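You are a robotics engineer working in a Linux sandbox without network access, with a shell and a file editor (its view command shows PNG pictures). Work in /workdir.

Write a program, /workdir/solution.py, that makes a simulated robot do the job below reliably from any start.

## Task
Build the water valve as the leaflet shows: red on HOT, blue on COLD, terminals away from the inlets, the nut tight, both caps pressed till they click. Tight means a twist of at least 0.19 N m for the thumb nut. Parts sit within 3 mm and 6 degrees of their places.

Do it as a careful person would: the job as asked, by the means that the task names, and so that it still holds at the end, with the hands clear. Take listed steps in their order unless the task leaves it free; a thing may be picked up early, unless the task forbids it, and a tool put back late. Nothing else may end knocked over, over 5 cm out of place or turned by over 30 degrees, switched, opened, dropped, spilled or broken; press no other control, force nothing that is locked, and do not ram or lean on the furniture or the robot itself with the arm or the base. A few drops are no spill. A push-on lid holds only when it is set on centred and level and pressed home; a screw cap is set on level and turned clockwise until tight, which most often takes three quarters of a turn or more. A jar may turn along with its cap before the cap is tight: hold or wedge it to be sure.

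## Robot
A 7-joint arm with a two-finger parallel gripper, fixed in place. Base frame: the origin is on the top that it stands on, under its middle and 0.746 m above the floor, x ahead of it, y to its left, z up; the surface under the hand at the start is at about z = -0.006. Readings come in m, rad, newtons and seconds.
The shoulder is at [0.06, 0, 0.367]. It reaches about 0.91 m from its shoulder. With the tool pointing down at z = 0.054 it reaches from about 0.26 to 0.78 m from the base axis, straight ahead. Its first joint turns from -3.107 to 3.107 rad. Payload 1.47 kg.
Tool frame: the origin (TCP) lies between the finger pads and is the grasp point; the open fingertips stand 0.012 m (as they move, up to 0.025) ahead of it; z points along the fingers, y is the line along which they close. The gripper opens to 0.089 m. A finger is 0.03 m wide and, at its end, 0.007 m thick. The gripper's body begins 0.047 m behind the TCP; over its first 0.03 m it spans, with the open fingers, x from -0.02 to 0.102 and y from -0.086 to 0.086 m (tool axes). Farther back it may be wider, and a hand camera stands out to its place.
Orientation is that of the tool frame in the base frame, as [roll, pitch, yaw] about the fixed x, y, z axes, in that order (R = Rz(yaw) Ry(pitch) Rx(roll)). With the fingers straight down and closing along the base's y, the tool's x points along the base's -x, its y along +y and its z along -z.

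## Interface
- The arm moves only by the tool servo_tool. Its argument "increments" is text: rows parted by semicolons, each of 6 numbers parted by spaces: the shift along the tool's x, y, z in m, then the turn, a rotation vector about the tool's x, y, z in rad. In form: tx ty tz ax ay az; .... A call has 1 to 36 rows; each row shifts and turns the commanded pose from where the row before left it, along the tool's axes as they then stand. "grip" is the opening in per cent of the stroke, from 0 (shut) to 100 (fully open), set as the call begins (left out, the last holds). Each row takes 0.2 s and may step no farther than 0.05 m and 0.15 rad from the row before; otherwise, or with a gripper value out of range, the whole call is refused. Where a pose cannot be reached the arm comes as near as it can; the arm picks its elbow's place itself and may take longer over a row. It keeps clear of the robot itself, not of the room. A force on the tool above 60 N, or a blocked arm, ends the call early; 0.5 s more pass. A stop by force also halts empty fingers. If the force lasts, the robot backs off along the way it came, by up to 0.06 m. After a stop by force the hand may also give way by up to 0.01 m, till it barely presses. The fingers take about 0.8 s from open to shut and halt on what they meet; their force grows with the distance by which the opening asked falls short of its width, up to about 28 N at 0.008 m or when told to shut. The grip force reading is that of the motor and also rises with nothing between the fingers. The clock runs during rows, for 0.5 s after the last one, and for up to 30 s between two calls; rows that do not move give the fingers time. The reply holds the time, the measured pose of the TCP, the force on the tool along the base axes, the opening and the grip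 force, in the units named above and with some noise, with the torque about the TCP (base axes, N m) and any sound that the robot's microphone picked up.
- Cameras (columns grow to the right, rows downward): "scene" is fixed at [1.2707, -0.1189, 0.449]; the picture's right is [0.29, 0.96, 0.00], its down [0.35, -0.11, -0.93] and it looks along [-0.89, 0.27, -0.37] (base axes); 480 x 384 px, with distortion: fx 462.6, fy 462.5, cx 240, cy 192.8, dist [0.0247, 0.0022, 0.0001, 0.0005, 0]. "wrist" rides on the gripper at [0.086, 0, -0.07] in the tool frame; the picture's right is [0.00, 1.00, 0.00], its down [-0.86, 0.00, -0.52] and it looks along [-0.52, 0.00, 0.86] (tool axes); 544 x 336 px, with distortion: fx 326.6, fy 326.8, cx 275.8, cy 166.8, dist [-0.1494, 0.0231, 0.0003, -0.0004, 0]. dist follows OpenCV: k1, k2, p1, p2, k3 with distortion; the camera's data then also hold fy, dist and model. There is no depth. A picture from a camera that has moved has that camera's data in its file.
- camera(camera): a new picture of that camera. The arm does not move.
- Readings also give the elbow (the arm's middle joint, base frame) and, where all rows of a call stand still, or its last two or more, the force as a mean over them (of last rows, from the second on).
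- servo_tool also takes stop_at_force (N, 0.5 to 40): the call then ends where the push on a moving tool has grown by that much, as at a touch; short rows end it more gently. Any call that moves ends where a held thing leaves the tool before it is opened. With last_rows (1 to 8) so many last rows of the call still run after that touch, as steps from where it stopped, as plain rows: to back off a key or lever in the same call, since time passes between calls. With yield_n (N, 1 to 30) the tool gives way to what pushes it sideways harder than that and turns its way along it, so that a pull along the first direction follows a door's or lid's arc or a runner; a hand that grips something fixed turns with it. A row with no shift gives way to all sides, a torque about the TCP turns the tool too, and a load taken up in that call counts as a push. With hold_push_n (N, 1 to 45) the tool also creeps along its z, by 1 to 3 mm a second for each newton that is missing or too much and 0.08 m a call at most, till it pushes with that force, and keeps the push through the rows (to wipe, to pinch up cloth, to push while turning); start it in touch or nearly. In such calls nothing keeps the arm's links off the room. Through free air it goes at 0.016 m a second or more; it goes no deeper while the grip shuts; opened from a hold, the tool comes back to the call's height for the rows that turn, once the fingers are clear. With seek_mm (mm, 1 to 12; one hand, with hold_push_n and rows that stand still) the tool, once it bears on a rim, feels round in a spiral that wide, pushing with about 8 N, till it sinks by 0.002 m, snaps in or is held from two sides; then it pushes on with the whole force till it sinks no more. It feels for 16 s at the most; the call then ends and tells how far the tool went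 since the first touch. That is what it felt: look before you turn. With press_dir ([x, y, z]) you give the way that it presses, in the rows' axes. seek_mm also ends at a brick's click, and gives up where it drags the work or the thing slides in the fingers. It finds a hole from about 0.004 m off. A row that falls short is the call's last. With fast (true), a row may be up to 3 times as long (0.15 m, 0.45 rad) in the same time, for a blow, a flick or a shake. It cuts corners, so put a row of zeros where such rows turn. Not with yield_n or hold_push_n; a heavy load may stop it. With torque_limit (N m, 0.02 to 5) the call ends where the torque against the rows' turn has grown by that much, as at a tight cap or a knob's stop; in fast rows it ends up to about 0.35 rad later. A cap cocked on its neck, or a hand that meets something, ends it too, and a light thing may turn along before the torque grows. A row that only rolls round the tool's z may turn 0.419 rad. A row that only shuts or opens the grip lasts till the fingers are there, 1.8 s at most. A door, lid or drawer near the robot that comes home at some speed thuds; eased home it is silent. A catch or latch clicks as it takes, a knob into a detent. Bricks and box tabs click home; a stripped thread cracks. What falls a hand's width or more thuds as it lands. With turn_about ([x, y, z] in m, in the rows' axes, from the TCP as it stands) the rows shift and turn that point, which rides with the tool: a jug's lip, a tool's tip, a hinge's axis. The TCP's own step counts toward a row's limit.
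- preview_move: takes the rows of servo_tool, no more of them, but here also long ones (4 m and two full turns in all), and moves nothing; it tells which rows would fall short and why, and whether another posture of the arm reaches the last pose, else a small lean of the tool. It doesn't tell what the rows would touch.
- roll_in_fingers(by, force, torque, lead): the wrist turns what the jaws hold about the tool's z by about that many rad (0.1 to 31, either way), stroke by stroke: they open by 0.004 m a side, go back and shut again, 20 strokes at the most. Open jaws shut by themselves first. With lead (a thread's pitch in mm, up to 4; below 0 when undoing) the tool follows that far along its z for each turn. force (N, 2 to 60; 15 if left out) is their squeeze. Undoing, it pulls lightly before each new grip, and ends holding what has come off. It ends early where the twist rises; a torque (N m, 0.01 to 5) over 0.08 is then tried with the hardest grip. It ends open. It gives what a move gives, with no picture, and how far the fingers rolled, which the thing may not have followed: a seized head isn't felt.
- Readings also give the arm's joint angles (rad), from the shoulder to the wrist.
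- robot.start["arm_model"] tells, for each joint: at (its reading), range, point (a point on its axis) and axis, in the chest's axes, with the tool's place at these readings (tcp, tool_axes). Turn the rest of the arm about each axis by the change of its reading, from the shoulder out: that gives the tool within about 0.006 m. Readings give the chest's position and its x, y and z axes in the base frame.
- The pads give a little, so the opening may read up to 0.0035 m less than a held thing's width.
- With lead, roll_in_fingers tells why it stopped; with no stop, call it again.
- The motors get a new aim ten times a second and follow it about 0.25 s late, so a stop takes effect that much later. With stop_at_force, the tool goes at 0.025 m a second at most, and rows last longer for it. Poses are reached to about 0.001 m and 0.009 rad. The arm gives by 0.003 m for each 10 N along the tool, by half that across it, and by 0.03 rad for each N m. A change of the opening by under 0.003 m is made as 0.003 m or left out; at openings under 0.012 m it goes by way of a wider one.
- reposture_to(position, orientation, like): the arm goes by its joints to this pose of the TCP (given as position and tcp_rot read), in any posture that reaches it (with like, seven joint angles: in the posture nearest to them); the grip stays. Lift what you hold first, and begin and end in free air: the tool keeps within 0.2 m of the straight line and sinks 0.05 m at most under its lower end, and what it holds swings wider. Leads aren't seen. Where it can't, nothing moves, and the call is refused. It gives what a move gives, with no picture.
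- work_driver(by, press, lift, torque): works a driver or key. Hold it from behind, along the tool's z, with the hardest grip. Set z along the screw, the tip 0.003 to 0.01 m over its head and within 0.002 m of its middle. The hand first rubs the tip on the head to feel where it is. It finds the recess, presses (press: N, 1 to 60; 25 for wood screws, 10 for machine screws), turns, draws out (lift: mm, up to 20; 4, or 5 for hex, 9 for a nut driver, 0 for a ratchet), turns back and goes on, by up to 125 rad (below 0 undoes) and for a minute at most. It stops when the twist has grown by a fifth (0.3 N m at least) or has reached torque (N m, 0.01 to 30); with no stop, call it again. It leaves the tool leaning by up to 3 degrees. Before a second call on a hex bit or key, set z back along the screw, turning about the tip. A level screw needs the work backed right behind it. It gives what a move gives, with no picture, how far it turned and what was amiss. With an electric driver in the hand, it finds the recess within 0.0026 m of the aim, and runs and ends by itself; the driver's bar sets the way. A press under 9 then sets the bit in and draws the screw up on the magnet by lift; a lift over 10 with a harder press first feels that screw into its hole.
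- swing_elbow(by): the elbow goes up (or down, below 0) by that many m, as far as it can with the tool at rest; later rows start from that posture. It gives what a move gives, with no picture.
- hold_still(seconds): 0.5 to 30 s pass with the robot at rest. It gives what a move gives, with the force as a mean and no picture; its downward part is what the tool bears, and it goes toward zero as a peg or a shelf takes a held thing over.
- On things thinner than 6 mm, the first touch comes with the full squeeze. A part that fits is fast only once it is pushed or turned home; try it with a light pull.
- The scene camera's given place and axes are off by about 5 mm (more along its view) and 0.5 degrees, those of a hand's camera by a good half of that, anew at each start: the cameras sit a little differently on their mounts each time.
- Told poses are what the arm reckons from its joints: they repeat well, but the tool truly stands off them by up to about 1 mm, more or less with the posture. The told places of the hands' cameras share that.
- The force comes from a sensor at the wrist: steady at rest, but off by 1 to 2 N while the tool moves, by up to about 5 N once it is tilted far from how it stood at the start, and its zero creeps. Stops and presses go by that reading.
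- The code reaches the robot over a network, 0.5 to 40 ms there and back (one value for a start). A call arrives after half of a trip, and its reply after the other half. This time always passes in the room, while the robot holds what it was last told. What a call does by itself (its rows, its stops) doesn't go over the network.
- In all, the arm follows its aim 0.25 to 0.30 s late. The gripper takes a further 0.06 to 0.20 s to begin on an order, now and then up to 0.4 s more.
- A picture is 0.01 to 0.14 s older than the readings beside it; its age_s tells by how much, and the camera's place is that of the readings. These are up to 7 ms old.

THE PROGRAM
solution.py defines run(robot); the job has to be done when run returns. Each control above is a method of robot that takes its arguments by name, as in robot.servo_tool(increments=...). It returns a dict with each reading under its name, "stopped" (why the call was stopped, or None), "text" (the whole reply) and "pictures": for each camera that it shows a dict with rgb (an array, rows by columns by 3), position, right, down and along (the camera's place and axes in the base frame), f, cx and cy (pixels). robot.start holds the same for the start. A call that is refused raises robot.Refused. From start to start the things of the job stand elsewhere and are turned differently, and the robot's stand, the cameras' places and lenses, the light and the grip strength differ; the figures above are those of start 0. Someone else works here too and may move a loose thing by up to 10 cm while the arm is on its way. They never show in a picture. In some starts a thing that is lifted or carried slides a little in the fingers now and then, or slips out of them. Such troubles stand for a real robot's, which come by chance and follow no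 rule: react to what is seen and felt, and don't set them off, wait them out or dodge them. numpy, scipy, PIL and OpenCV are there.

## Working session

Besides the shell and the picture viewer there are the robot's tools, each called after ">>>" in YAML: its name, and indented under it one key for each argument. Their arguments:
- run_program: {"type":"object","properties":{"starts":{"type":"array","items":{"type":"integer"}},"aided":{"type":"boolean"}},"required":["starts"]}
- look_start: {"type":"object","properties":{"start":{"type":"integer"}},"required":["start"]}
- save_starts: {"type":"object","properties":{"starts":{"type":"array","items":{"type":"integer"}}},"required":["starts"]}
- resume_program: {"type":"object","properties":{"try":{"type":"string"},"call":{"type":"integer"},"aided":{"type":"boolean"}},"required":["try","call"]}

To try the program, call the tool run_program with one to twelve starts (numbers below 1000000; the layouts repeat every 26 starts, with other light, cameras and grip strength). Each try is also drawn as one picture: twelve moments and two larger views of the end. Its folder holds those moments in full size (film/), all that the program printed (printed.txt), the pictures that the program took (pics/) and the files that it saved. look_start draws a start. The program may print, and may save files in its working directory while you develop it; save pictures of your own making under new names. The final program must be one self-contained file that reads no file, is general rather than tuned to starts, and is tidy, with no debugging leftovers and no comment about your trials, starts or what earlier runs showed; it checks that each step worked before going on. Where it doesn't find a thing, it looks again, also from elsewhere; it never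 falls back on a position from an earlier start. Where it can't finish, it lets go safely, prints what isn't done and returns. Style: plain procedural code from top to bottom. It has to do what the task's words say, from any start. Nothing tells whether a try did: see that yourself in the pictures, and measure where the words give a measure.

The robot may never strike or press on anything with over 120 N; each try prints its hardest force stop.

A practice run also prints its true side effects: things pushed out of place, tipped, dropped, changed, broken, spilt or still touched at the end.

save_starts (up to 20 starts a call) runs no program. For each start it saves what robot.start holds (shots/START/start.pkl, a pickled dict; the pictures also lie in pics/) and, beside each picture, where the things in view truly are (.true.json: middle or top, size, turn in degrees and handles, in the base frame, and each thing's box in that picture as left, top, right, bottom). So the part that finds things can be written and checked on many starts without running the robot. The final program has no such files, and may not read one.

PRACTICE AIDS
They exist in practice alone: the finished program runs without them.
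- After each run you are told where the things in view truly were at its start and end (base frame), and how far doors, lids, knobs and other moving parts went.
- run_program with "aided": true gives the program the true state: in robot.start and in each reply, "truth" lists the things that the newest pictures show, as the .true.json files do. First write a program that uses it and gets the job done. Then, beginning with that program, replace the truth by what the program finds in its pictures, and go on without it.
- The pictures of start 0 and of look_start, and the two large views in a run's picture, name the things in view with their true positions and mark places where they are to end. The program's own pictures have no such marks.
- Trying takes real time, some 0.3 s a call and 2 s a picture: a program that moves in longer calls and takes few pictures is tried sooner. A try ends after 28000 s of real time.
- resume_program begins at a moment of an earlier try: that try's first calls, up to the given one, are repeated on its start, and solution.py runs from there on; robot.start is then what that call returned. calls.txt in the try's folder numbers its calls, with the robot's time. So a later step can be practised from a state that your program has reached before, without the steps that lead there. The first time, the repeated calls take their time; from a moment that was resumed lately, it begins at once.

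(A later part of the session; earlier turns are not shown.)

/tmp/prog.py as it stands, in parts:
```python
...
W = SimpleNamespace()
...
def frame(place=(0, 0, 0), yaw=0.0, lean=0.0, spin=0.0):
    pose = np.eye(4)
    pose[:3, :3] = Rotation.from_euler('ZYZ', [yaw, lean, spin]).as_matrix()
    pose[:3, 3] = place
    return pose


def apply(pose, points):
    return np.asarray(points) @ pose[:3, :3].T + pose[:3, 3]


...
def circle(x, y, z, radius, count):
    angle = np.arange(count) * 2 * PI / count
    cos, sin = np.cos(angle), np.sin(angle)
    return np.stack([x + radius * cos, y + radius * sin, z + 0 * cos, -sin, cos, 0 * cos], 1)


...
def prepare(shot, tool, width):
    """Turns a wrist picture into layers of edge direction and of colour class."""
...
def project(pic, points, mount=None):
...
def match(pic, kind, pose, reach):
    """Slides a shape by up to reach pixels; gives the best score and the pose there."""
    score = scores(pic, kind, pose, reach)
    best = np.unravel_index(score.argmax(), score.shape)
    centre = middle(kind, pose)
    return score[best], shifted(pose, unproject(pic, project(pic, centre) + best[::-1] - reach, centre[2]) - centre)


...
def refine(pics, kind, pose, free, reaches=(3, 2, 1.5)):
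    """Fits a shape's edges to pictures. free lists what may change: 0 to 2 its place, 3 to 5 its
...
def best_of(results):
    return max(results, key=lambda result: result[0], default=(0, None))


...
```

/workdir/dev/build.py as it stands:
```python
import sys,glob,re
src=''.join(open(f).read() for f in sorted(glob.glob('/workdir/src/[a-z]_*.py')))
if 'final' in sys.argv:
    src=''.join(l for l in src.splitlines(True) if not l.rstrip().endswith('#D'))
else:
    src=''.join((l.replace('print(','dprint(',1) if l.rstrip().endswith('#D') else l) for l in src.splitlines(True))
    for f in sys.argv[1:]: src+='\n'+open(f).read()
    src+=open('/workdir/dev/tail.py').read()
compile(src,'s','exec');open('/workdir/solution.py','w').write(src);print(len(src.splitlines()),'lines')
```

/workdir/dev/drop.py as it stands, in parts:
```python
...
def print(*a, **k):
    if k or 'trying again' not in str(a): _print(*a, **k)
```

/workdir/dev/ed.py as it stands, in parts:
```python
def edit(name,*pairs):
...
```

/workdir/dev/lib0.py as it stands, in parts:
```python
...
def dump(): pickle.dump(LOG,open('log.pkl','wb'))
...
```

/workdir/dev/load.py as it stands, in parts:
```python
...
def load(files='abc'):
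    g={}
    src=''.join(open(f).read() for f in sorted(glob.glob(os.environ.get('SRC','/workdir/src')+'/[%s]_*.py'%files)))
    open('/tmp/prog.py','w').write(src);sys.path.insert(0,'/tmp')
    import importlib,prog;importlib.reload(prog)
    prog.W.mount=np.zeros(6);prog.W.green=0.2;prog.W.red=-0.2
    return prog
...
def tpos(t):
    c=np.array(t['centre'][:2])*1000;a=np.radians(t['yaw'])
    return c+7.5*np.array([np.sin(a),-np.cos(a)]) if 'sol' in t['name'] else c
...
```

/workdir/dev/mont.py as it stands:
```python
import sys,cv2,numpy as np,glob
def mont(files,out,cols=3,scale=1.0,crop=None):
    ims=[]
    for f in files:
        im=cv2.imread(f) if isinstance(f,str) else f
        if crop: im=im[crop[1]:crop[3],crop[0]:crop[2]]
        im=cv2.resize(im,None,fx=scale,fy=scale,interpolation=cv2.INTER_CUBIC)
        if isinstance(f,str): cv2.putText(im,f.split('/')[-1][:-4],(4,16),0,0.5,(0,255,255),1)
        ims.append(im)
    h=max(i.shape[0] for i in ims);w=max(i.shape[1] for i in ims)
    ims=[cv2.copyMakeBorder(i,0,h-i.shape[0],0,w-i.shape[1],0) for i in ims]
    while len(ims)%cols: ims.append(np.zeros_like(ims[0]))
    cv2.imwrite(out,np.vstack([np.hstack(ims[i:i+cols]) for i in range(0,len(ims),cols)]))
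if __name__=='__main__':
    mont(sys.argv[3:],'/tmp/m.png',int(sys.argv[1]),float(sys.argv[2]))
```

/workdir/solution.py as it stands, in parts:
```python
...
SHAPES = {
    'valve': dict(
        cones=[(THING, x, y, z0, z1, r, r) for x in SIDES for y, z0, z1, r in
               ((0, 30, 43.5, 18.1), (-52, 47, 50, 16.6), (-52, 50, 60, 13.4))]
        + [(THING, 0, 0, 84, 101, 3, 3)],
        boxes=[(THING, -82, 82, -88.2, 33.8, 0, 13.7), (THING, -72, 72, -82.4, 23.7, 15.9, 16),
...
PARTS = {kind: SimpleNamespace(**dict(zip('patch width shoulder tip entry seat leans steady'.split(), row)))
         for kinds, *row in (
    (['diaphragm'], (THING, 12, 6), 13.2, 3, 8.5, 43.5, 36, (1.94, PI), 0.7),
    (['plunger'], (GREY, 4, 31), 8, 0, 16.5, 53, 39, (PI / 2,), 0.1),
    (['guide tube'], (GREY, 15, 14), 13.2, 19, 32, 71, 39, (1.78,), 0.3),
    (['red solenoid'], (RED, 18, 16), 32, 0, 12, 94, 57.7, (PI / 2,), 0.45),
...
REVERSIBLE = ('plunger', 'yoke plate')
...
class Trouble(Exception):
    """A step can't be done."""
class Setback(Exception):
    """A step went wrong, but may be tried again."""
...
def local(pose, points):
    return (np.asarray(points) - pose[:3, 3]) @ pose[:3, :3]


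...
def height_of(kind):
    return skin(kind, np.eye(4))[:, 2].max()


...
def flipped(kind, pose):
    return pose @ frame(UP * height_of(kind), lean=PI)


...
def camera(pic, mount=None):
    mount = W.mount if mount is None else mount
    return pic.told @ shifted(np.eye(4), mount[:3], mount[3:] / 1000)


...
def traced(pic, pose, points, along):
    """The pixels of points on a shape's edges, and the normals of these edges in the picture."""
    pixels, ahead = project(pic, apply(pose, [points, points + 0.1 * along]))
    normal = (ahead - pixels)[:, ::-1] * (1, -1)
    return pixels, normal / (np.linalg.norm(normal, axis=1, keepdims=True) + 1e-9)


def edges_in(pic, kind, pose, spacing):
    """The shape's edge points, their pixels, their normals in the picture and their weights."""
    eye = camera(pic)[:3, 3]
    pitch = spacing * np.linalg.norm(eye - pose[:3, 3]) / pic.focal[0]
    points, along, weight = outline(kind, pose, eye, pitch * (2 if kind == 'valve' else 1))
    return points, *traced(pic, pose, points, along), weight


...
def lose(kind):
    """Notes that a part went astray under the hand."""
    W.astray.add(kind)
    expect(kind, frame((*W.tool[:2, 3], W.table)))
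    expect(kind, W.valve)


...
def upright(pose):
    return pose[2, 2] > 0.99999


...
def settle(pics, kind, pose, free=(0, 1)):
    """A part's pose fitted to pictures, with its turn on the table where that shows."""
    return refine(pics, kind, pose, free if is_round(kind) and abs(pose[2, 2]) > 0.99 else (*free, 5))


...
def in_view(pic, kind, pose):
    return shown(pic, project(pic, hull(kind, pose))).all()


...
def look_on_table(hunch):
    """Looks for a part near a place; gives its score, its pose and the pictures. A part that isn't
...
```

View /tmp/m.png

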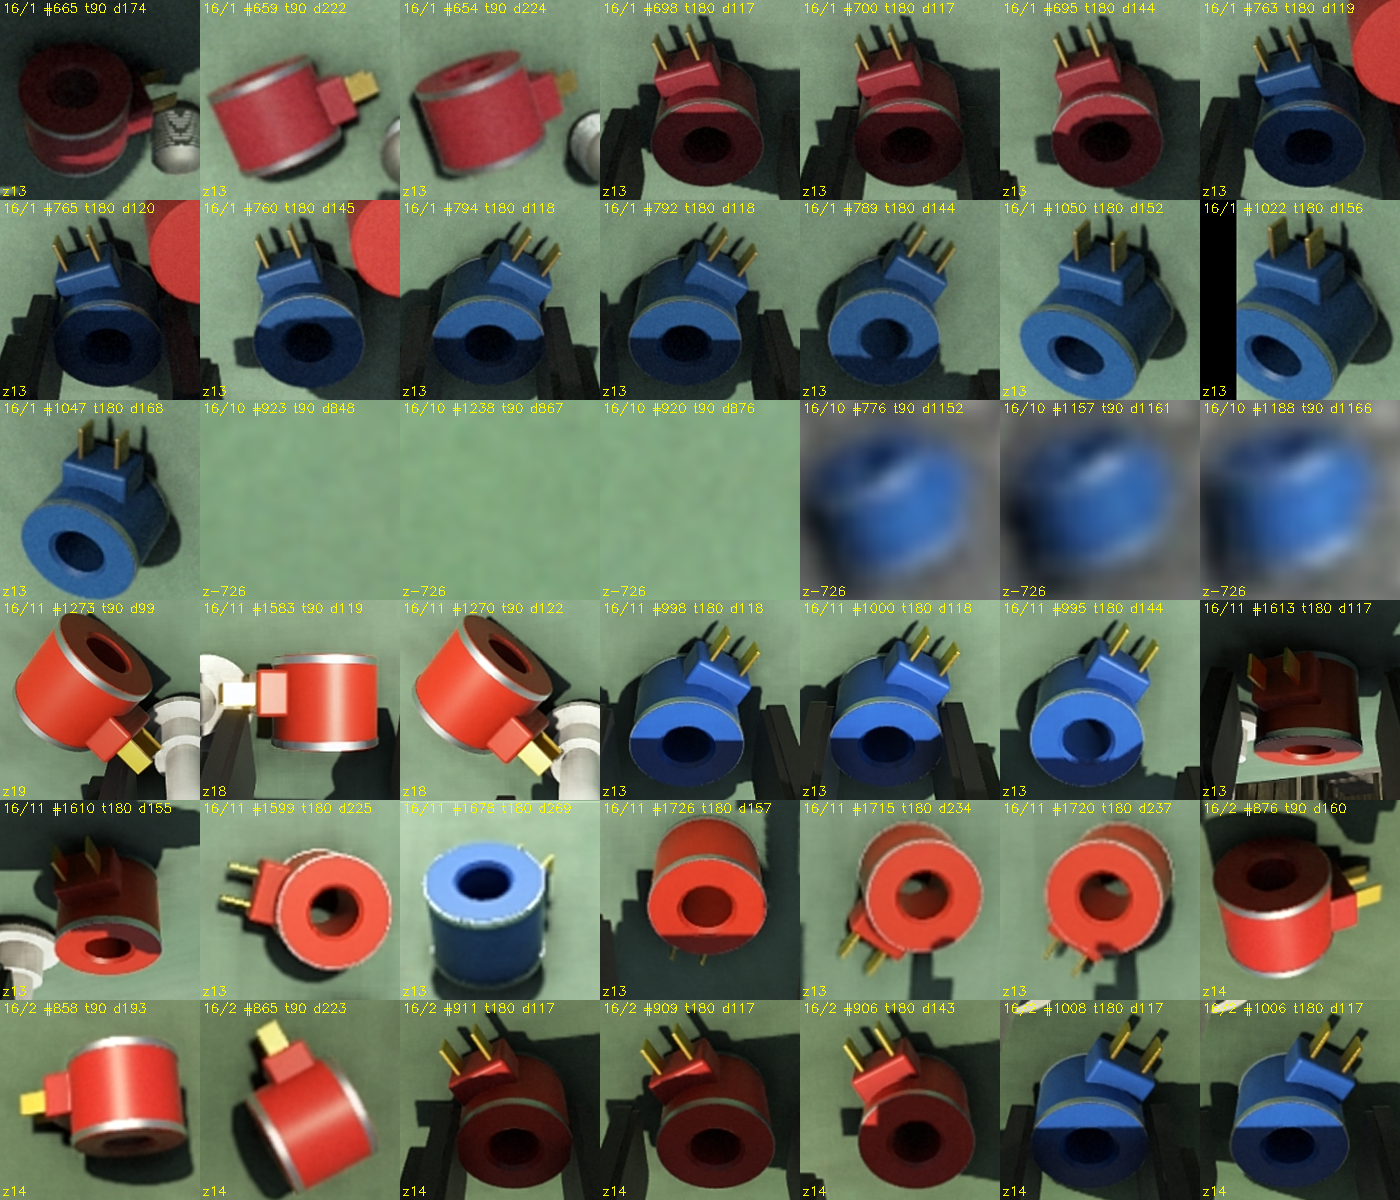

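```bash
cd /workdir/dev; cat > t2.py <<'E'
from load import *
import json,random
P=load('abcdefg');W=P.W
I=pickle.load(open('/tmp/index.pkl','rb'))
print([e['t'] for e in I if 'solenoid' in e['t']['name'] and 60<e['t']['tilt']<120][0])
S=[e for e in I if 'solenoid' in e['t']['name'] and 40<e['px'][0]<504 and 40<e['px'][1]<215 and e['dist']<260 and abs(e['t']['centre'][2]*1000-e['table']-13)<3]
up=[e for e in S if e['t']['tilt']<2];dn=[e for e in S if e['t']['tilt']>178]
random.seed(0);random.shuffle(up);random.shuffle(dn);print(len(up),len(dn))
ST={};out=[]
for e in up[:250]+dn[:150]:
    if e['run'] not in ST: ST[e['run']]=pickle.load(open('/workdir/runs/'+e['run']+'/log.pkl','rb'))[1]
    vars(W).update(ST[e['run']])
    s=json.load(open(e['file'][:-3]+'json'));s['rgb']=cv2.imread(e['file'])[...,::-1]
    p=P.prepare(s,P.frame((0,0,5000)),89);p.open[:]=1
    pose=P.frame((*tpos(e['t']),W.table),0);kind=e['t']['name']
    sc,pose=P.best_of(P.match(p,kind,pose@P.frame(yaw=y),25) for y in np.arange(12)*np.pi/6)
    pose=P.refine([p],kind,pose,(0,1,5))
    if P.match(p,kind,pose,1)[0]<0.5: continue
    out.append((e,s['rgb'],{k:v for k,v in vars(p).items() if k not in('layers','tones','open')},pose,W.mount))
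pickle.dump(out,open('/tmp/sol.pkl','wb'));print(len(out))
E
python3 t2.py
```

```text
{'name': 'red solenoid', 'centre': [0.378, -0.056, 0.006], 'size': [0.032, 0.047, 0.026], 'yaw': 102.0, 'tilt': 90, 'foot_top_z': [-0.017, 0.029]}
225 66
276
```

```bash
cd /workdir/dev; cat > t3.py <<'E'
from load import *
from mont import mont
P=load('abcdefg');W=P.W
D=pickle.load(open('/tmp/sol.pkl','rb'))
radii=np.arange(5,12.01,.1)
res={0:[],1:[]};ims={0:[],1:[]}
for e,rgb,p,pose,mount in D:
    W.mount=mount;p=P.SimpleNamespace(**p)
    sharp=cv2.GaussianBlur(np.float32(rgb),(0,0),.6)
    px=np.float32([P.project(p,P.apply(pose,P.circle(0,0,26,r,72)[:,:3])) for r in radii])
    pol=cv2.remap(sharp,px,None,cv2.INTER_CUBIC)
    lg=np.log(pol.max(2).clip(0)+15).reshape(len(radii),12,6).mean(2)
    d=int(e['t']['tilt']>90)
    res[d].append((lg,e['dist'],pol.max(2)[50:].mean(),e['run']))
    if len(ims[d])<24 and e['dist']>140: ims[d].append(cv2.resize(np.uint8((pol/pol.max()*255).clip(0,255))[...,::-1],(144,142)))
pickle.dump(res,open('/tmp/prof.pkl','wb'))
mont(ims[0]+ims[1],'/tmp/m.png',8)
for d in (0,1):
    for lo,hi in ((100,130),(130,180),(180,260)):
        R=[r[0] for r in res[d] if lo<r[1]<=hi]
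        if R: print(d,lo,len(R),(100*np.median(np.abs(np.array(R)[:,10:50:3]-np.array(R)[:,50:51]),axis=(0,2))).round())
E
python3 t3.py
```

```text
0 100 34 [72. 68. 57. 38. 19.  7.  3.  2.  1.  1.  1.  1.  0.  0.]
0 130 31 [94. 84. 66. 44. 24. 11.  4.  2.  1.  1.  1.  0.  0.  0.]
0 180 154 [101.  82.  60.  41.  25.  13.   6.   2.   1.   0.   0.   0.   0.   0.]
1 100 6 [65. 56. 51. 40. 33. 21. 12.  7.  6.  3.  2.  1.  1.  0.]
1 130 12 [78. 72. 61. 46. 34. 26. 20. 13.  8.  3.  1.  1.  0.  0.]
1 180 39 [97. 87. 71. 55. 41. 29. 20. 13.  7.  4.  1.  1.  0.  0.]
```

View /tmp/m.png

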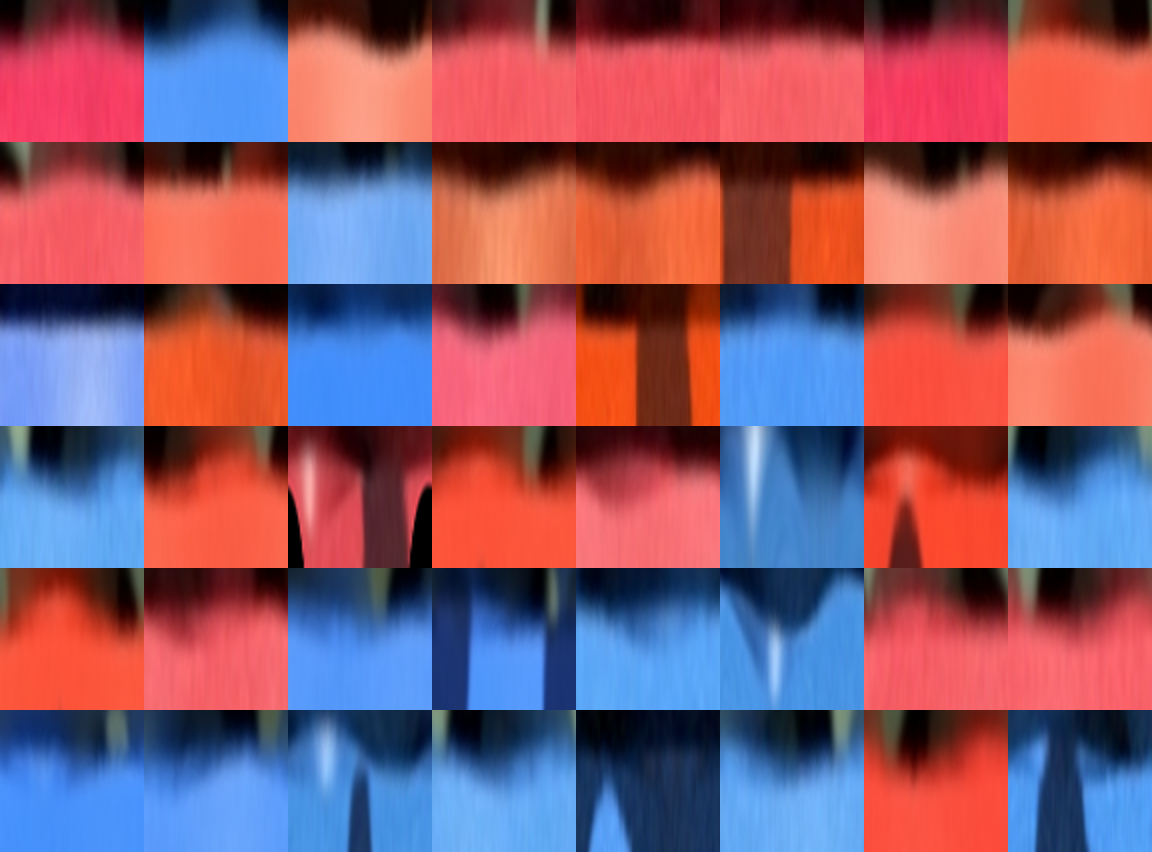

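```bash
cd /workdir/dev; sed -e "s/'solenoid' in/'cap' in/g" -e "s/kind=e\['t'\]\['name'\]/kind=NAMES[e['t']['name']]/" -e 's/np.arange(12)\*/np.arange(1)*/' -e 's/sol.pkl/cap.pkl/' -e 's/<0.5: continue/<0.35: continue/' t2.py > t2c.py; python3 t2c.py; cat > t4.py <<'E'
from load import *
P=load('abcdefg');W=P.W
def mouth(p,pose,z,rmax,thr):
    radii=rmax-np.arange(0,3.5,.1)
    px=np.float32([P.project(p,P.apply(pose,P.circle(0,0,z,r,72)[:,:3])) for r in radii])
    lg=np.log(cv2.remap(p.tones,px,None,cv2.INTER_CUBIC).max(2).clip(0)+240.).reshape(len(radii),12,6).mean(2)
    off=abs(lg-lg[0])>thr;off[-1]=True
    return np.median(radii[off.argmax(0)].reshape(2,6).mean(0))
for f,z,rm,ths in (('sol',26,10,(.04,.06,.09)),('cap',25.6,14,(.06,.12)),('cap',25.6,13.5,(.06,.12))):
  D=pickle.load(open('/tmp/%s.pkl'%f,'rb'))
  for thr in ths:
    res={0:[],1:[]}
    for e,rgb,p,pose,mount in D:
        W.mount=mount;p=P.SimpleNamespace(**p)
        sharp=cv2.GaussianBlur(np.float32(rgb),(0,0),.6);p.tones=(32*sharp-16*sharp.mean(2,keepdims=True)).astype(np.int16)
        res[int(e['t']['tilt']>90)].append((mouth(p,pose,z,rm,thr),e['dist'],e['run']))
    for d in (0,1):
        print(f,rm,thr,d,*[np.percentile([r[0] for r in res[d] if lo<r[1]<=hi] or [0],(3,20,50,80,97)) for lo,hi in ((100,180),(180,260))],len(res[d]))
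    if f=='sol' and thr==.06:
        for run in sorted({r[2] for r in res[0]}): print('   ',run,[np.median([r[0] for r in res[d] if r[2]==run and r[1]>140] or [0]).round(2) for d in (0,1)])
E
python3 t4.py
```

```text
{'name': 'red dust cap', 'centre': [0.632, -0.083, 0.009], 'size': [0.032, 0.032, 0.026], 'yaw': -95.0, 'tilt': 90, 'foot_top_z': [-0.01, 0.028]}
219 20
239
sol 10 0.04 0 [7.57 7.65 7.85 8.27 8.53] [7.74 7.9  7.96 8.05 8.22] 219
sol 10 0.04 1 [8.04 8.3  8.56 8.67 9.  ] [8.33 8.4  8.52 8.58 8.71] 57
sol 10 0.06 0 [7.45 7.53 7.67 8.   8.38] [7.62 7.75 7.8  7.88 8.05] 219
sol 10 0.06 1 [7.75 8.11 8.34 8.5  8.87] [8.04 8.25 8.32 8.42 8.59] 57
    015_start0 [np.float64(7.8), np.float64(0.0)]
    015_start4 [np.float64(7.8), np.float64(0.0)]
    015_start6 [np.float64(7.62), np.float64(0.0)]
    015_start9 [np.float64(7.75), np.float64(0.0)]
    016_start1 [np.float64(7.75), np.float64(8.35)]
    016_start10 [np.float64(7.75), np.float64(0.0)]
    016_start11 [np.float64(7.78), np.float64(8.25)]
    016_start2 [np.float64(7.85), np.float64(8.42)]
    016_start5 [np.float64(8.0), np.float64(0.0)]
    016_start7 [np.float64(7.82), np.float64(0.0)]
sol 10 0.09 0 [7.32 7.42 7.53 7.71 8.18] [7.5  7.6  7.65 7.7  7.82] 219
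sol 10 0.09 1 [7.59 7.78 8.04 8.33 8.69] [7.8  8.05 8.12 8.21 8.35] 57
cap 14 0.06 0 [10.6  10.6  10.6  11.14 11.83] [10.6 10.6 10.6 10.6 10.6] 219
cap 14 0.06 1 [13.55 13.58 13.62 13.7  13.74] [13.56 13.71 13.75 13.78 13.8 ] 20
cap 14 0.12 0 [10.6  10.6  10.6  10.86 11.27] [10.6 10.6 10.6 10.6 10.6] 219
cap 14 0.12 1 [13.29 13.35 13.45 13.54 13.59] [12.95 13.42 13.57 13.62 13.65] 20
cap 13.5 0.06 0 [10.1  10.1  10.1  10.71 11.33] [10.1 10.1 10.1 10.1 10.1] 219
cap 13.5 0.06 1 [13.15 13.18 13.22 13.27 13.3 ] [12.68 13.17 13.3  13.3  13.31] 20
cap 13.5 0.12 0 [10.1  10.1  10.1  10.45 10.78] [10.1 10.1 10.1 10.1 10.1] 219
cap 13.5 0.12 1 [12.9  12.93 12.97 13.08 13.14] [12.46 12.91 13.12 13.18 13.2 ] 20
```

```bash
cd /workdir/dev; cat ed.py calls.py; python3 - <<'E'
import pickle
for r in ('015_start0','015_start4'):
    L,st=pickle.load(open('/workdir/runs/'+r+'/log.pkl','rb'))
    for n,name,k,q,stk,s in L:
        if name=='roll_in_fingers': print(n,{a:b for a,b in q.items() if a in('position','width','stopped','fingers rolled','torque','heard','contact_force')})
E
```

```text
def edit(name,*pairs):
    import glob
    f=glob.glob('/workdir/src/'+name+'_*.py')[0] if len(name)==1 else name
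    s=open(f).read()
    for p in pairs:
        if len(p)==2:
            a,b=p;assert s.count(a)==1,(f,s.count(a),a);s=s.replace(a,b)
        else:
            a,z,b=p;i=s.index(a);j=s.index(z,i+1) if z else len(s);s=s[:i]+b+s[j:]
    open(f,'w').write(s)
import pickle,sys,numpy as np,glob
np.set_printoptions(suppress=True,linewidth=220,precision=2)
d=glob.glob('/workdir/runs/'+sys.argv[1])[0];L,st=pickle.load(open(d+'/log.pkl','rb'))
a,b=(int(sys.argv[2]),int(sys.argv[3])) if len(sys.argv)>3 else (len(L)-int(sys.argv[2]),len(L))
for n,name,k,q,stk,_ in L:
    if not a<=n<=b: continue
    o={x:(round(y,1) if isinstance(y,float) else y) for x,y in k.items() if x not in('increments','position','like','orientation','camera')}
    w='<'.join(s.split(':')[0] for s in stk if not s.startswith(('servo','slide','swing','picture:')))[:48]
    if 'refused' in q: print(n,name,w,'REFUSED',q['refused'],np.array(k.get('position',0))*1000,np.array(k.get('like',0)))
    elif name=='camera': print(n,'cam',w)
    else: print(n,name[:5],w,o or '',(np.array(q['position'])*1000).round(1),'w%.1f'%(q['width']*1000),'F',np.array(q['contact_force']).round(0),q.get('heard') or '',(q['stopped'] or '')[:45],np.array(q['joint angles']) if 'q' in sys.argv else '')
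366 {'stopped': None, 'position': [0.4724, 0.2044, 0.1152], 'contact_force': [-0.1, 0.1, 0.0], 'torque': [0.0, -0.01, 0.01], 'width': 0.0375, 'fingers rolled': 19.024}
367 {'stopped': None, 'position': [0.4728, 0.2047, 0.1131], 'contact_force': [0.3, -0.1, -0.2], 'torque': [0.03, 0.04, 0.02], 'width': 0.0373, 'fingers rolled': 15.708}
368 {'stopped': 'the twist at the wrist rose to the torque asked for', 'position': [0.4723, 0.2048, 0.1123], 'contact_force': [0.3, -0.2, 0.1], 'torque': [0.04, 0.04, 0.01], 'width': 0.0375, 'fingers rolled': 3.211}
460 {'stopped': None, 'position': [0.4919, 0.1475, 0.113], 'contact_force': [-0.3, 1.1, -0.5], 'torque': [-0.14, -0.06, -0.01], 'width': 0.0374, 'fingers rolled': 19.199}
461 {'stopped': None, 'position': [0.4909, 0.1472, 0.1105], 'contact_force': [-0.1, 1.2, -0.1], 'torque': [-0.16, -0.05, -0.01], 'width': 0.0374, 'fingers rolled': 15.708}
462 {'stopped': 'the twist at the wrist rose to the torque asked for', 'position': [0.4907, 0.1475, 0.1115], 'contact_force': [-0.1, 1.3, -0.5], 'torque': [-0.17, -0.03, -0.01], 'width': 0.0367, 'fingers rolled': 2.618}
```

```bash
cd /workdir/dev; python3 - <<'E'
from ed import edit
edit('a',("the mark is the radius of a circle that only\n# the foot shows.","only at the foot is the mouth\n# wider than the mark."),("mark=13.5","mark=12.4"),("mark=8.7","mark=7.95"))
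edit('c',("def traced(","def edges_in(",""),
("    return points, *traced(pic, pose, points, along), weight","""    pixels, ahead = project(pic, apply(pose, [points, points + 0.1 * along]))
    normal = (ahead - pixels)[:, ::-1] * (1, -1)
    return points, pixels, normal / (np.linalg.norm(normal, axis=1, keepdims=True) + 1e-9), weight"""))
edit('e',("def foot_down(","def look_on_table(",'''def mouth(pic, pose, height, widest):
    """The radius inside which the end face of a part, at that height, is no longer plain."""
    radii = widest - np.arange(35) / 10
    pixels = np.float32([project(pic, apply(pose, circle(0, 0, height, radius, 72)[:, :3])) for radius in radii])
    shades = np.log(cv2.remap(pic.tones, pixels, None, cv2.INTER_CUBIC).max(2).clip(0) + 240.0).reshape(35, 12, 6).mean(2)
    differs = abs(shades - shades[0]) > 0.08
    differs[-1] = True
    return np.median(radii[differs.argmax(0)].reshape(2, 6).mean(0))


def foot_down(pics, kind, pose):
    """The pose, or the pose end over end where the pictures show the foot's wider mouth at the top."""
    mark, height = SHAPES[kind].get('mark'), height_of(kind)
    if not mark and kind not in REVERSIBLE:
        return pose
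    evidence = pose[2, 2] * (0.05 if kind in W.astray else 0.7)
    for pic in pics if mark else ():
        eye = local(pose, camera(pic)[:3, 3])
        facing = (eye[2] - height / 2) / np.linalg.norm(eye)
        if abs(facing) > 0.45 and in_view(pic, kind, pose):
            radius = mouth(pic, refine([pic], kind, pose, (0, 1), (2, 1.5)), height * (facing > 0), mark + 1.6)
            evidence += facing ** 3 * np.clip(mark - radius, -0.4, 0.4)
            print('    mouth', np.array([facing, radius]))  #D
    print('  ends', round(float(evidence), 2))  #D
    return flipped(kind, pose) if evidence < 0 else pose


'''),
("""    pose = settle(pics, kind, part.pose, (0, 1, 2))
    if kind not in W.astray and upright(pose) and part.score > 0.55 and part.lead > 0.05 and abs(pose - part.pose)[2, 3] < 3:""",
"""    pose = foot_down(pics, kind, settle(pics, kind, part.pose, (0, 1, 2)))
    if kind not in W.astray and upright(pose) and part.score > 0.55 and part.lead > 0.05 and abs(pose - part.pose)[2, 3] < 4.5:"""))
edit('f',("""        if grasp.new_tilt is not None:
            W.overview""","""        if not upright(part.pose):
            W.astray.add(kind)
        if grasp.new_tilt is not None:
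            W.overview"""))
edit('g',("""        if 'torque' in (reply['stopped'] or ''):""","""        if W.width < PARTS['thumb nut'].width:
            lose('thumb nut')
            raise Setback('it fell off the stud')
        if 'torque' in (reply['stopped'] or ''):"""),
("""    if not -4 < rise < 2.5:""","""    if kind == 'thumb nut' and rise > 2.5:
        raise Trouble('it is tight before it is down')
    if not -4 < rise < 2.5:"""))
E
cat > cfg.py <<'E'
FIRST=[0,1,2,3,4,5,6,7,8,9,10,11]; SPAN=3; PROB=[.25,.25,.45,.05]
E
python3 build.py final; python3 -m pyflakes ../solution.py 2>&1 | head
```

```text
1390 lines
python3.13: No module named pyflakes
```

>>> run_program:
  starts: [36,37,38,39]

```text
start 36: the program ran to its end; ended at 2819 s after 1911 calls; force stops 0; side effects: none; picture: runs/018_start36/film.png
truly, at the start (base frame, m): valve diaphragm middle [0.289, 0.097, 0.002], turned 155.0 degrees; valve plunger middle [0.41, 0.184, 0.009], turned 172.0 degrees; guide tube middle [0.366, 0.399, 0.021], turned -150.0 degrees; red solenoid middle [0.779, 0.23, 0.006], turned -150.0 degrees; inlet screen middle [0.221, 0.167, 0.005], turned 93.0 degrees; valve diaphragm middle [0.468, 0.066, 0.002], turned 105.0 degrees; valve plunger middle [0.524, 0.248, 0.009], turned -68.0 degrees; guide tube middle [0.277, 0.25, 0.021], turned 171.0 degrees; blue solenoid middle [0.722, 0.334, 0.006], turned -83.0 degrees; inlet screen middle [0.332, 0.13, 0.005], turned 133.0 degrees; yoke plate middle [0.578, 0.416, 0.007], turned 11.0 degrees; red dust cap middle [0.534, 0.183, 0.006], turned 27.0 degrees; blue dust cap middle [0.624, 0.266, 0.006], turned 166.0 degrees; thumb nut middle [0.398, 0.137, 0.002], turned 21.0 degrees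; leaflet middle [0.397, 0.548, 0.126], turned 4.0 degrees; plunger holder middle [0.235, 0.352, 0.0], turned 4.0 degrees
truly, at the end (base frame, m): guide tube middle [0.395, 0.314, 0.06], turned -177.0 degrees; red solenoid middle [0.395, 0.322, 0.064], turned 4.0 degrees; guide tube middle [0.452, 0.317, 0.06], turned 153.0 degrees; blue solenoid middle [0.452, 0.325, 0.064], turned 3.0 degrees; yoke plate middle [0.423, 0.316, 0.079], turned 3.0 degrees; red dust cap middle [0.397, 0.262, 0.056], turned 141.0 degrees; blue dust cap middle [0.455, 0.266, 0.056], turned -131.0 degrees; thumb nut middle [0.423, 0.316, 0.088], turned -47.0 degrees; plate rest middle [0.578, 0.416, -0.001], turned 11.0 degrees; plunger holder middle [0.236, 0.357, 0.0], turned 1.0 degrees; leaflet middle [0.397, 0.55, 0.126], turned 4.0 degrees
plunger: it slipped out of the fingers; trying again
plunger: it is no longer where it was seen; trying again
plunger: it is no longer where it was seen; trying again
plunger: the fingers did not get down to it; trying again
plunger: the fingers did not get down to it; trying again
plunger: it is no longer where it was seen; trying again
plunger: the fingers did not get down to it; trying again
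guide tube: it is no longer where it was seen; trying again
red solenoid: it slipped out of the fingers; trying again
red solenoid: it slipped out of the fingers; trying again
The valve is built.

start 37: the program ran to its end; ended at 1112 s after 445 calls; force stops 0; side effects: none; picture: runs/018_start37/film.png
truly, at the start (base frame, m): valve diaphragm middle [0.453, 0.361, 0.003], turned -19.0 degrees; valve plunger middle [0.45, 0.087, 0.01], turned 170.0 degrees; guide tube middle [0.307, 0.145, 0.022], turned 85.0 degrees; red solenoid middle [0.773, 0.198, 0.007], turned 48.0 degrees; inlet screen middle [0.107, 0.368, 0.006], turned 46.0 degrees; valve diaphragm middle [0.371, 0.021, 0.003], turned -67.0 degrees; valve plunger middle [0.443, 0.15, 0.01], turned -59.0 degrees; guide tube middle [0.21, 0.119, 0.022], turned 31.0 degrees; blue solenoid middle [0.294, 0.238, 0.007], turned 18.0 degrees; inlet screen middle [0.283, 0.379, 0.006], turned 173.0 degrees; yoke plate middle [0.531, 0.4, 0.008], turned 0.0 degrees; red dust cap middle [0.727, 0.328, 0.007], turned 97.0 degrees; blue dust cap middle [0.559, 0.322, 0.007], turned -107.0 degrees; thumb nut middle [0.672, 0.321, 0.003], turned 165.0 degrees; plunger holder middle [0.25, 0.326, 0.001], turned 0.0 degrees; leaflet middle [0.402, 0.552, 0.127], turned 5.0 degrees
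truly, at the end (base frame, m): guide tube middle [0.407, 0.279, 0.061], turned 90.0 degrees; red solenoid middle [0.407, 0.287, 0.065], turned 0.0 degrees; guide tube middle [0.465, 0.279, 0.061], turned 27.0 degrees; blue solenoid middle [0.465, 0.287, 0.065], turned 1.0 degrees; inlet screen middle [0.283, 0.379, 0.006], turned 173.0 degrees; yoke plate middle [0.436, 0.279, 0.08], turned 0.0 degrees; red dust cap middle [0.727, 0.328, 0.007], turned 97.0 degrees; blue dust cap middle [0.559, 0.322, 0.007], turned -107.0 degrees; thumb nut middle [0.435, 0.28, 0.09], turned 102.0 degrees; plate rest middle [0.531, 0.4, 0.0], turned 0.0 degrees; plunger holder middle [0.25, 0.326, 0.001], turned 0.0 degrees; leaflet middle [0.402, 0.552, 0.127], turned 5.0 degrees
Stopped: it did not get tight. Not fitted: thumb nut, inlet screen, inlet screen, red cap, blue cap

start 38: the program ran to its end; ended at 1066 s after 610 calls; force stops 0; side effects: none; picture: runs/018_start38/film.png
truly, at the start (base frame, m): valve diaphragm middle [0.134, 0.456, 0.006], turned -156.0 degrees; valve plunger middle [0.378, 0.411, 0.014], turned 15.0 degrees; guide tube middle [0.38, 0.157, 0.025], turned 157.0 degrees; red solenoid middle [0.431, 0.388, 0.011], turned -64.0 degrees; inlet screen middle [0.208, 0.137, 0.009], turned 43.0 degrees; valve diaphragm middle [0.132, 0.281, 0.006], turned -84.0 degrees; valve plunger middle [0.322, 0.209, 0.014], turned -158.0 degrees; guide tube middle [0.452, 0.155, 0.025], turned 95.0 degrees; blue solenoid middle [0.316, 0.09, 0.011], turned -109.0 degrees; inlet screen middle [0.095, 0.39, 0.009], turned -120.0 degrees; yoke plate middle [0.561, 0.298, 0.011], turned 6.0 degrees; red dust cap middle [0.729,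 0.455, 0.011], turned 137.0 degrees; blue dust cap middle [0.779, 0.363, 0.011], turned -39.0 degrees; thumb nut middle [0.69, 0.271, 0.006], turned -110.0 degrees; plunger holder middle [0.225, 0.358, 0.014], turned 4.0 degrees; leaflet middle [0.401, 0.578, 0.13], turned 16.0 degrees
truly, at the end (base frame, m): guide tube middle [0.442, 0.325, 0.064], turned 166.0 degrees; red solenoid middle [0.384, 0.328, 0.069], turned 3.0 degrees; guide tube middle [0.384, 0.321, 0.064], turned 99.0 degrees; blue solenoid middle [0.442, 0.332, 0.069], turned 4.0 degrees; yoke plate middle [0.413, 0.323, 0.083], turned 4.0 degrees; red dust cap middle [0.388, 0.269, 0.061], turned -160.0 degrees; blue dust cap middle [0.446, 0.273, 0.061], turned 26.0 degrees; thumb nut middle [0.413, 0.323, 0.093], turned -146.0 degrees; plate rest middle [0.561, 0.298, 0.004], turned 6.0 degrees; leaflet middle [0.401, 0.578, 0.13], turned 16.0 degrees
The valve is built.

start 39: the program ran to its end; ended at 991 s after 568 calls; force stops 0; side effects: none; picture: runs/018_start39/film.png
truly, at the start (base frame, m): valve diaphragm middle [0.416, -0.163, 0.004], turned -177.0 degrees; valve plunger middle [0.257, -0.245, 0.011], turned -108.0 degrees; guide tube middle [0.47, -0.277, 0.023], turned -93.0 degrees; red solenoid middle [0.75, -0.299, 0.008], turned 91.0 degrees; inlet screen middle [0.316, -0.172, 0.006], turned -8.0 degrees; valve diaphragm middle [0.355, -0.135, 0.004], turned -154.0 degrees; valve plunger middle [0.392, -0.042, 0.011], turned 102.0 degrees; guide tube middle [0.297, 0.168, 0.023], turned 106.0 degrees; blue solenoid middle [0.608, -0.417, 0.008], turned 159.0 degrees; inlet screen middle [0.461, 0.012, 0.006], turned 171.0 degrees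; yoke plate middle [0.695, -0.219, 0.009], turned -72.0 degrees; red dust cap middle [0.409, -0.252, 0.008], turned 139.0 degrees; blue dust cap middle [0.665, -0.337, 0.008], turned 149.0 degrees; thumb nut middle [0.434, -0.375, 0.004], turned 101.0 degrees
truly, at the end (base frame, m): guide tube middle [0.483, -0.081, 0.062], turned -84.0 degrees; red solenoid middle [0.488, -0.075, 0.066], turned -40.0 degrees; guide tube middle [0.528, -0.118, 0.062], turned 46.0 degrees; blue solenoid middle [0.532, -0.112, 0.066], turned -38.0 degrees; yoke plate middle [0.506, -0.099, 0.081], turned -40.0 degrees; red dust cap middle [0.449, -0.121, 0.058], turned -131.0 degrees; blue dust cap middle [0.494, -0.158, 0.058], turned -131.0 degrees; thumb nut middle [0.505, -0.099, 0.091], turned 96.0 degrees; plate rest middle [0.695, -0.219, 0.001], turned -72.0 degrees; leaflet middle [0.639, 0.069, 0.128], turned -40.0 degrees; plunger holder middle [0.393, 0.056, 0.002], turned -40.0 degrees
diaphragm: it is no longer where it was seen; trying again
The valve is built.
```

```bash
cd /workdir; tail -16 runs/018_start37/calls.txt; ls runs/018_start37; cp solution.py dev/final_018.py; cat > solution.py <<'E'
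def run(robot):
    for i in range(5):
        r = robot.roll_in_fingers(by=31, force=25, torque=0.26, lead=1.0)
        print({a: b for a, b in r.items() if a in ('position','width','stopped','fingers rolled','torque','heard','time_s')})
    print(r['text'])
    z='0 0 0 0 0 0'
    r = robot.servo_tool(increments=';'.join([z]*4), grip=0)
    print(r['width'], r['grasp_force'], r['torque'])
    for i in range(8):
        r = robot.servo_tool(increments='0 0 0 0 0 0.02;'+z+';'+z)
        print(r['width'], r['grasp_force'], r['torque'], r['tcp_rot'])
E
```

```text
430 641.8 s servo_tool
431 643.1 s servo_tool
432 645.3 s reposture_to
433 646.5 s servo_tool
434 646.5 s camera
435 647.6 s servo_tool
436 650.1 s servo_tool
437 714.5 s roll_in_fingers
438 776.6 s roll_in_fingers
439 839.9 s roll_in_fingers
440 911.9 s roll_in_fingers
441 976.9 s roll_in_fingers
442 1041.3 s roll_in_fingers
443 1109.7 s roll_in_fingers
444 1110.7 s servo_tool
445 1111.7 s servo_tool
calls.txt
film
film.png
pics
printed.txt
solution.py
```

>>> resume_program:
  try: "018_start37"
  call: 436
  aided: true

```text
start 37: the program ran to its end; ended at 958 s after 14 calls; force stops 0; side effects: valve nut is still touched; picture: runs/019_start37/film.png
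truly, at the start (base frame, m): valve diaphragm middle [0.453, 0.361, 0.003], turned -19.0 degrees; valve plunger middle [0.45, 0.087, 0.01], turned 170.0 degrees; guide tube middle [0.307, 0.145, 0.022], turned 85.0 degrees; red solenoid middle [0.773, 0.198, 0.007], turned 48.0 degrees; inlet screen middle [0.107, 0.368, 0.006], turned 46.0 degrees; valve diaphragm middle [0.371, 0.021, 0.003], turned -67.0 degrees; valve plunger middle [0.443, 0.15, 0.01], turned -59.0 degrees; guide tube middle [0.21, 0.119, 0.022], turned 31.0 degrees; blue solenoid middle [0.294, 0.238, 0.007], turned 18.0 degrees; inlet screen middle [0.283, 0.379, 0.006], turned 173.0 degrees; yoke plate middle [0.531, 0.4, 0.008], turned 0.0 degrees; red dust cap middle [0.727, 0.328, 0.007], turned 97.0 degrees; blue dust cap middle [0.559, 0.322, 0.007], turned -107.0 degrees; thumb nut middle [0.672, 0.321, 0.003], turned 165.0 degrees; plunger holder middle [0.25, 0.326, 0.001], turned 0.0 degrees; leaflet middle [0.402, 0.552, 0.127], turned 5.0 degrees
truly, at the end (base frame, m): guide tube middle [0.407, 0.28, 0.061], turned 90.0 degrees; red solenoid middle [0.407, 0.288, 0.065], turned -1.0 degrees; guide tube middle [0.465, 0.28, 0.061], turned 27.0 degrees; blue solenoid middle [0.465, 0.287, 0.065], turned 1.0 degrees; inlet screen middle [0.283, 0.379, 0.006], turned 173.0 degrees; yoke plate middle [0.436, 0.279, 0.08], turned -1.0 degrees; red dust cap middle [0.727, 0.328, 0.007], turned 97.0 degrees; blue dust cap middle [0.559, 0.322, 0.007], turned -107.0 degrees; thumb nut middle [0.435, 0.28, 0.09], turned 91.0 degrees; plate rest middle [0.531, 0.4, 0.0], turned 0.0 degrees; plunger holder middle [0.25, 0.326, 0.001], turned 0.0 degrees; leaflet middle [0.402, 0.552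, 0.127], turned 5.0 degrees
{'stopped': None, 'time_s': 714.5, 'position': [0.4352, 0.2792, 0.1164], 'torque': [0.02, -0.1, -0.01], 'width': 0.0374, 'fingers rolled': 18.85}
{'stopped': None, 'time_s': 776.8, 'position': [0.4359, 0.2794, 0.1143], 'torque': [0.02, -0.11, 0.0], 'width': 0.0374, 'fingers rolled': 15.708}
{'stopped': None, 'time_s': 845.5, 'position': [0.4342, 0.2789, 0.1123], 'torque': [-0.05, -0.1, 0.0], 'width': 0.0374, 'fingers rolled': 15.708}
{'stopped': 'the twist at the wrist rose to the torque asked for', 'time_s': 918.7, 'position': [0.435, 0.2795, 0.1123], 'torque': [0.0, -0.13, -0.01], 'width': 0.0367, 'fingers rolled': 9.966}
{'stopped': 'the twist at the wrist rose to the torque asked for', 'time_s': 946.3, 'position': [0.4355, 0.2795, 0.1117], 'torque': [-0.03, -0.11, 0.0], 'width': 0.0374, 'fingers rolled': 2.426}
time_s: 946.3
position: [0.4355, 0.2795, 0.1117]
tcp_rot: [-3.14, -0.002, -0.304]
contact_force: [-0.7, 0.2, 0.3]
mean force: [-0.73, 0.16, 0.22]
torque: [-0.03, -0.11, 0.0]
width: 0.0374
grasp_force: 0.0
joint angles: [0.747, 0.38, -0.101, 2.255, 0.075, 0.506, 0.888]
elbow: [0.1791, 0.103, 0.6199]
chest position: [0.0002, -0.0001, 0.3671]
chest axes: [[1.0, 0.0, 0.0], [0.0, 1.0, 0.0], [0.0, 0.0, 1.0]]
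fingers rolled: 2.426
strokes: 4
stopped: the twist at the wrist rose to the torque asked for
0.0245 27.8 [0.0, -0.11, 0.04]
0.0245 27.9 [0.03, -0.14, 0.21] [-3.14, -0.003, -0.316]
0.0248 27.8 [0.02, -0.09, 0.15] [-3.139, -0.003, -0.341]
0.0248 28.4 [-0.04, -0.09, 0.21] [-3.14, -0.004, -0.358]
0.0248 27.4 [-0.02, -0.05, 0.14] [-3.14, -0.003, -0.378]
0.0248 27.9 [-0.02, -0.07, 0.13] [-3.14, -0.004, -0.401]
0.0248 27.8 [-0.04, -0.1, 0.17] [-3.14, -0.002, -0.419]
0.0248 27.5 [-0.01, -0.16, 0.16] [-3.14, -0.002, -0.44]
0.0248 28.3 [-0.05, -0.11, 0.15] [-3.14, -0.002, -0.456]
```

```bash
cd /workdir; tail -12 runs/019_start37/calls.txt | head -5; cat > solution.py <<'E'
import numpy as np
def run(robot):
    z='0 0 0 0 0 0'
    def nut():
        t=[t for t in robot.camera(camera='wrist')['truth'] if 'nut' in t['name']]
        return t[0]['yaw'] if t else None
    print([t for t in robot.camera(camera='wrist')['truth'] if 'nut' in t['name']])
    for rep,st in enumerate((0.03,0.03,0.1)):
        r = robot.servo_tool(increments=';'.join([z]*4), grip=0)
        print('shut',r['width'], r['grasp_force'], r['torque'],nut())
        for i in range(8):
            r = robot.servo_tool(increments='0 0 0 0 0 %f;'%st+';'.join([z]*4))
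            print(r['width'], r['torque'][2], r['mean force'], round(np.degrees(r['tcp_rot'][2]),1),nut())
        r = robot.servo_tool(increments=';'.join([z]*4), grip=42);print('open',r['torque'],nut())
        r = robot.servo_tool(increments=';'.join(['0 0 0 0 0 %f'%-st]*8))
E
```

```text
439 845.5 s roll_in_fingers
440 918.7 s roll_in_fingers
441 946.3 s roll_in_fingers
442 948.1 s servo_tool
443 949.2 s servo_tool
```

>>> resume_program:
  try: "018_start37"
  call: 440
  aided: true

```text
start 37: the program crashed; ended at 957 s after 50 calls; force stops 0; side effects: valve nut is still touched; picture: runs/020_start37/film.png
truly, at the start (base frame, m): valve diaphragm middle [0.453, 0.361, 0.003], turned -19.0 degrees; valve plunger middle [0.45, 0.087, 0.01], turned 170.0 degrees; guide tube middle [0.307, 0.145, 0.022], turned 85.0 degrees; red solenoid middle [0.773, 0.198, 0.007], turned 48.0 degrees; inlet screen middle [0.107, 0.368, 0.006], turned 46.0 degrees; valve diaphragm middle [0.371, 0.021, 0.003], turned -67.0 degrees; valve plunger middle [0.443, 0.15, 0.01], turned -59.0 degrees; guide tube middle [0.21, 0.119, 0.022], turned 31.0 degrees; blue solenoid middle [0.294, 0.238, 0.007], turned 18.0 degrees; inlet screen middle [0.283, 0.379, 0.006], turned 173.0 degrees; yoke plate middle [0.531, 0.4, 0.008], turned 0.0 degrees; red dust cap middle [0.727, 0.328, 0.007], turned 97.0 degrees; blue dust cap middle [0.559, 0.322, 0.007], turned -107.0 degrees; thumb nut middle [0.672, 0.321, 0.003], turned 165.0 degrees; plunger holder middle [0.25, 0.326, 0.001], turned 0.0 degrees; leaflet middle [0.402, 0.552, 0.127], turned 5.0 degrees
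truly, at the end (base frame, m): guide tube middle [0.407, 0.279, 0.061], turned 90.0 degrees; red solenoid middle [0.407, 0.287, 0.065], turned 0.0 degrees; guide tube middle [0.465, 0.28, 0.061], turned 27.0 degrees; blue solenoid middle [0.465, 0.287, 0.065], turned 2.0 degrees; inlet screen middle [0.283, 0.379, 0.006], turned 173.0 degrees; yoke plate middle [0.436, 0.279, 0.08], turned 0.0 degrees; red dust cap middle [0.727, 0.328, 0.007], turned 97.0 degrees; blue dust cap middle [0.559, 0.322, 0.007], turned -107.0 degrees; thumb nut middle [0.435, 0.28, 0.09], turned 111.0 degrees; plate rest middle [0.531, 0.4, 0.0], turned 0.0 degrees; leaflet middle [0.402, 0.552, 0.127], turned 5.0 degrees
[{'name': 'thumb nut', 'centre': [0.435, 0.28, 0.09], 'size': [0.025, 0.025, 0.017], 'yaw': 114.0, 'tilt': 0, 'foot_top_z': [0.081, 0.098]}]
shut 0.0245 27.9 [0.02, -0.1, 0.06] 114.0
0.0248 0.14 [-1.2, 0.15, 0.45] -176.8 114.0
0.0248 0.11 [-1.3, 0.57, 0.43] -178.5 113.0
0.0248 0.12 [-1.48, 0.44, 0.21] 179.5 113.0
0.0248 0.11 [-3.59, 0.07, 0.56] 178.2 113.0
0.0248 0.07 [-2.04, 0.21, 0.26] 176.3 113.0
0.0248 0.06 [-3.51, 0.54, 1.05] 174.4 113.0
0.0248 0.06 [-1.85, 0.55, 0.66] 172.6 113.0
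0.0248 0.03 [-2.56, 3.3, 0.3] 171.8 113.0
open [-0.03, -0.11, -0.01] 113.0
shut 0.0245 27.9 [0.0, -0.12, 0.05] 113.0
0.0245 0.14 [-0.27, 0.11, 0.26] -176.7 113.0
0.0248 0.14 [-0.59, 0.0, 0.21] -178.5 112.0
0.0248 0.12 [-0.69, 0.27, 0.32] 179.7 112.0
0.0248 0.13 [-0.35, 0.24, 0.27] 177.9 112.0
0.0248 0.15 [-0.82, -0.31, 0.34] 176.2 111.0
0.0248 0.11 [-0.46, -0.14, 0.28] 174.3 111.0
0.0248 0.12 [-0.7, -0.08, 0.29] 172.8 111.0
0.0248 0.08 [-0.06, 2.52, 0.25] 172.0 111.0
open [0.0, -0.12, -0.01] 111.0
shut 0.0245 27.6 [-0.01, -0.12, 0.01] 111.0
0.0248 0.12 [-0.7, 0.43, 0.35] 179.2 111.0
0.0248 0.11 [-0.97, 0.03, 0.37] 173.4 111.0
Traceback (most recent call last):
  File "solution.py", line 13, in run
    print(r['width'], r['torque'][2], r['mean force'], round(np.degrees(r['tcp_rot'][2]),1),nut())
                                      ~^^^^^^^^^^^^^^
KeyError: 'mean force'
```

```bash
cd /workdir; cat > solution.py <<'E'
import numpy as np
def run(robot):
    z='0 0 0 0 0 0'
    def nut():
        t=[t for t in robot.camera(camera='wrist')['truth'] if 'nut' in t['name']]
        return t[0]['yaw'] if t else None
    def rot(a,n,**k): return robot.servo_tool(increments=';'.join(['0 0 0 0 0 %f'%(a/n)]*n),**k)
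    r=rot(-1.5,6);y0=r['tcp_rot'][2];print(r['joint angles'])
    def stroke(a,n,lim,**k):
        r = rot(0,4,grip=0)
        r = rot(a,n,**(dict(torque_limit=lim) if lim else {}),**k)
        d=(r['tcp_rot'][2]-y0+np.pi)%(2*np.pi)-np.pi
        rot(0,3,grip=42)
        print(a,n,lim,k,'turned %.0f'%np.degrees(-d),r['torque'][2],bool(r['stopped']),r.get('heard') or '',nut())
        rot(d,4)
    for lim in (.15,.18,.21,.24,.27): stroke(.5,12,lim)
    for lim in (.21,.24,.27,.3): stroke(1.2,3,lim)
    stroke(-1.2,3,None);stroke(-.5,3,None)
    for lim in (.05,.05,.05,.08,.11,.14,.17,.2,.23,.26): stroke(.7,24,lim)
    for lim in (.24,.27,.3): stroke(1.2,3,lim)
E
```

```text
(no output)
```

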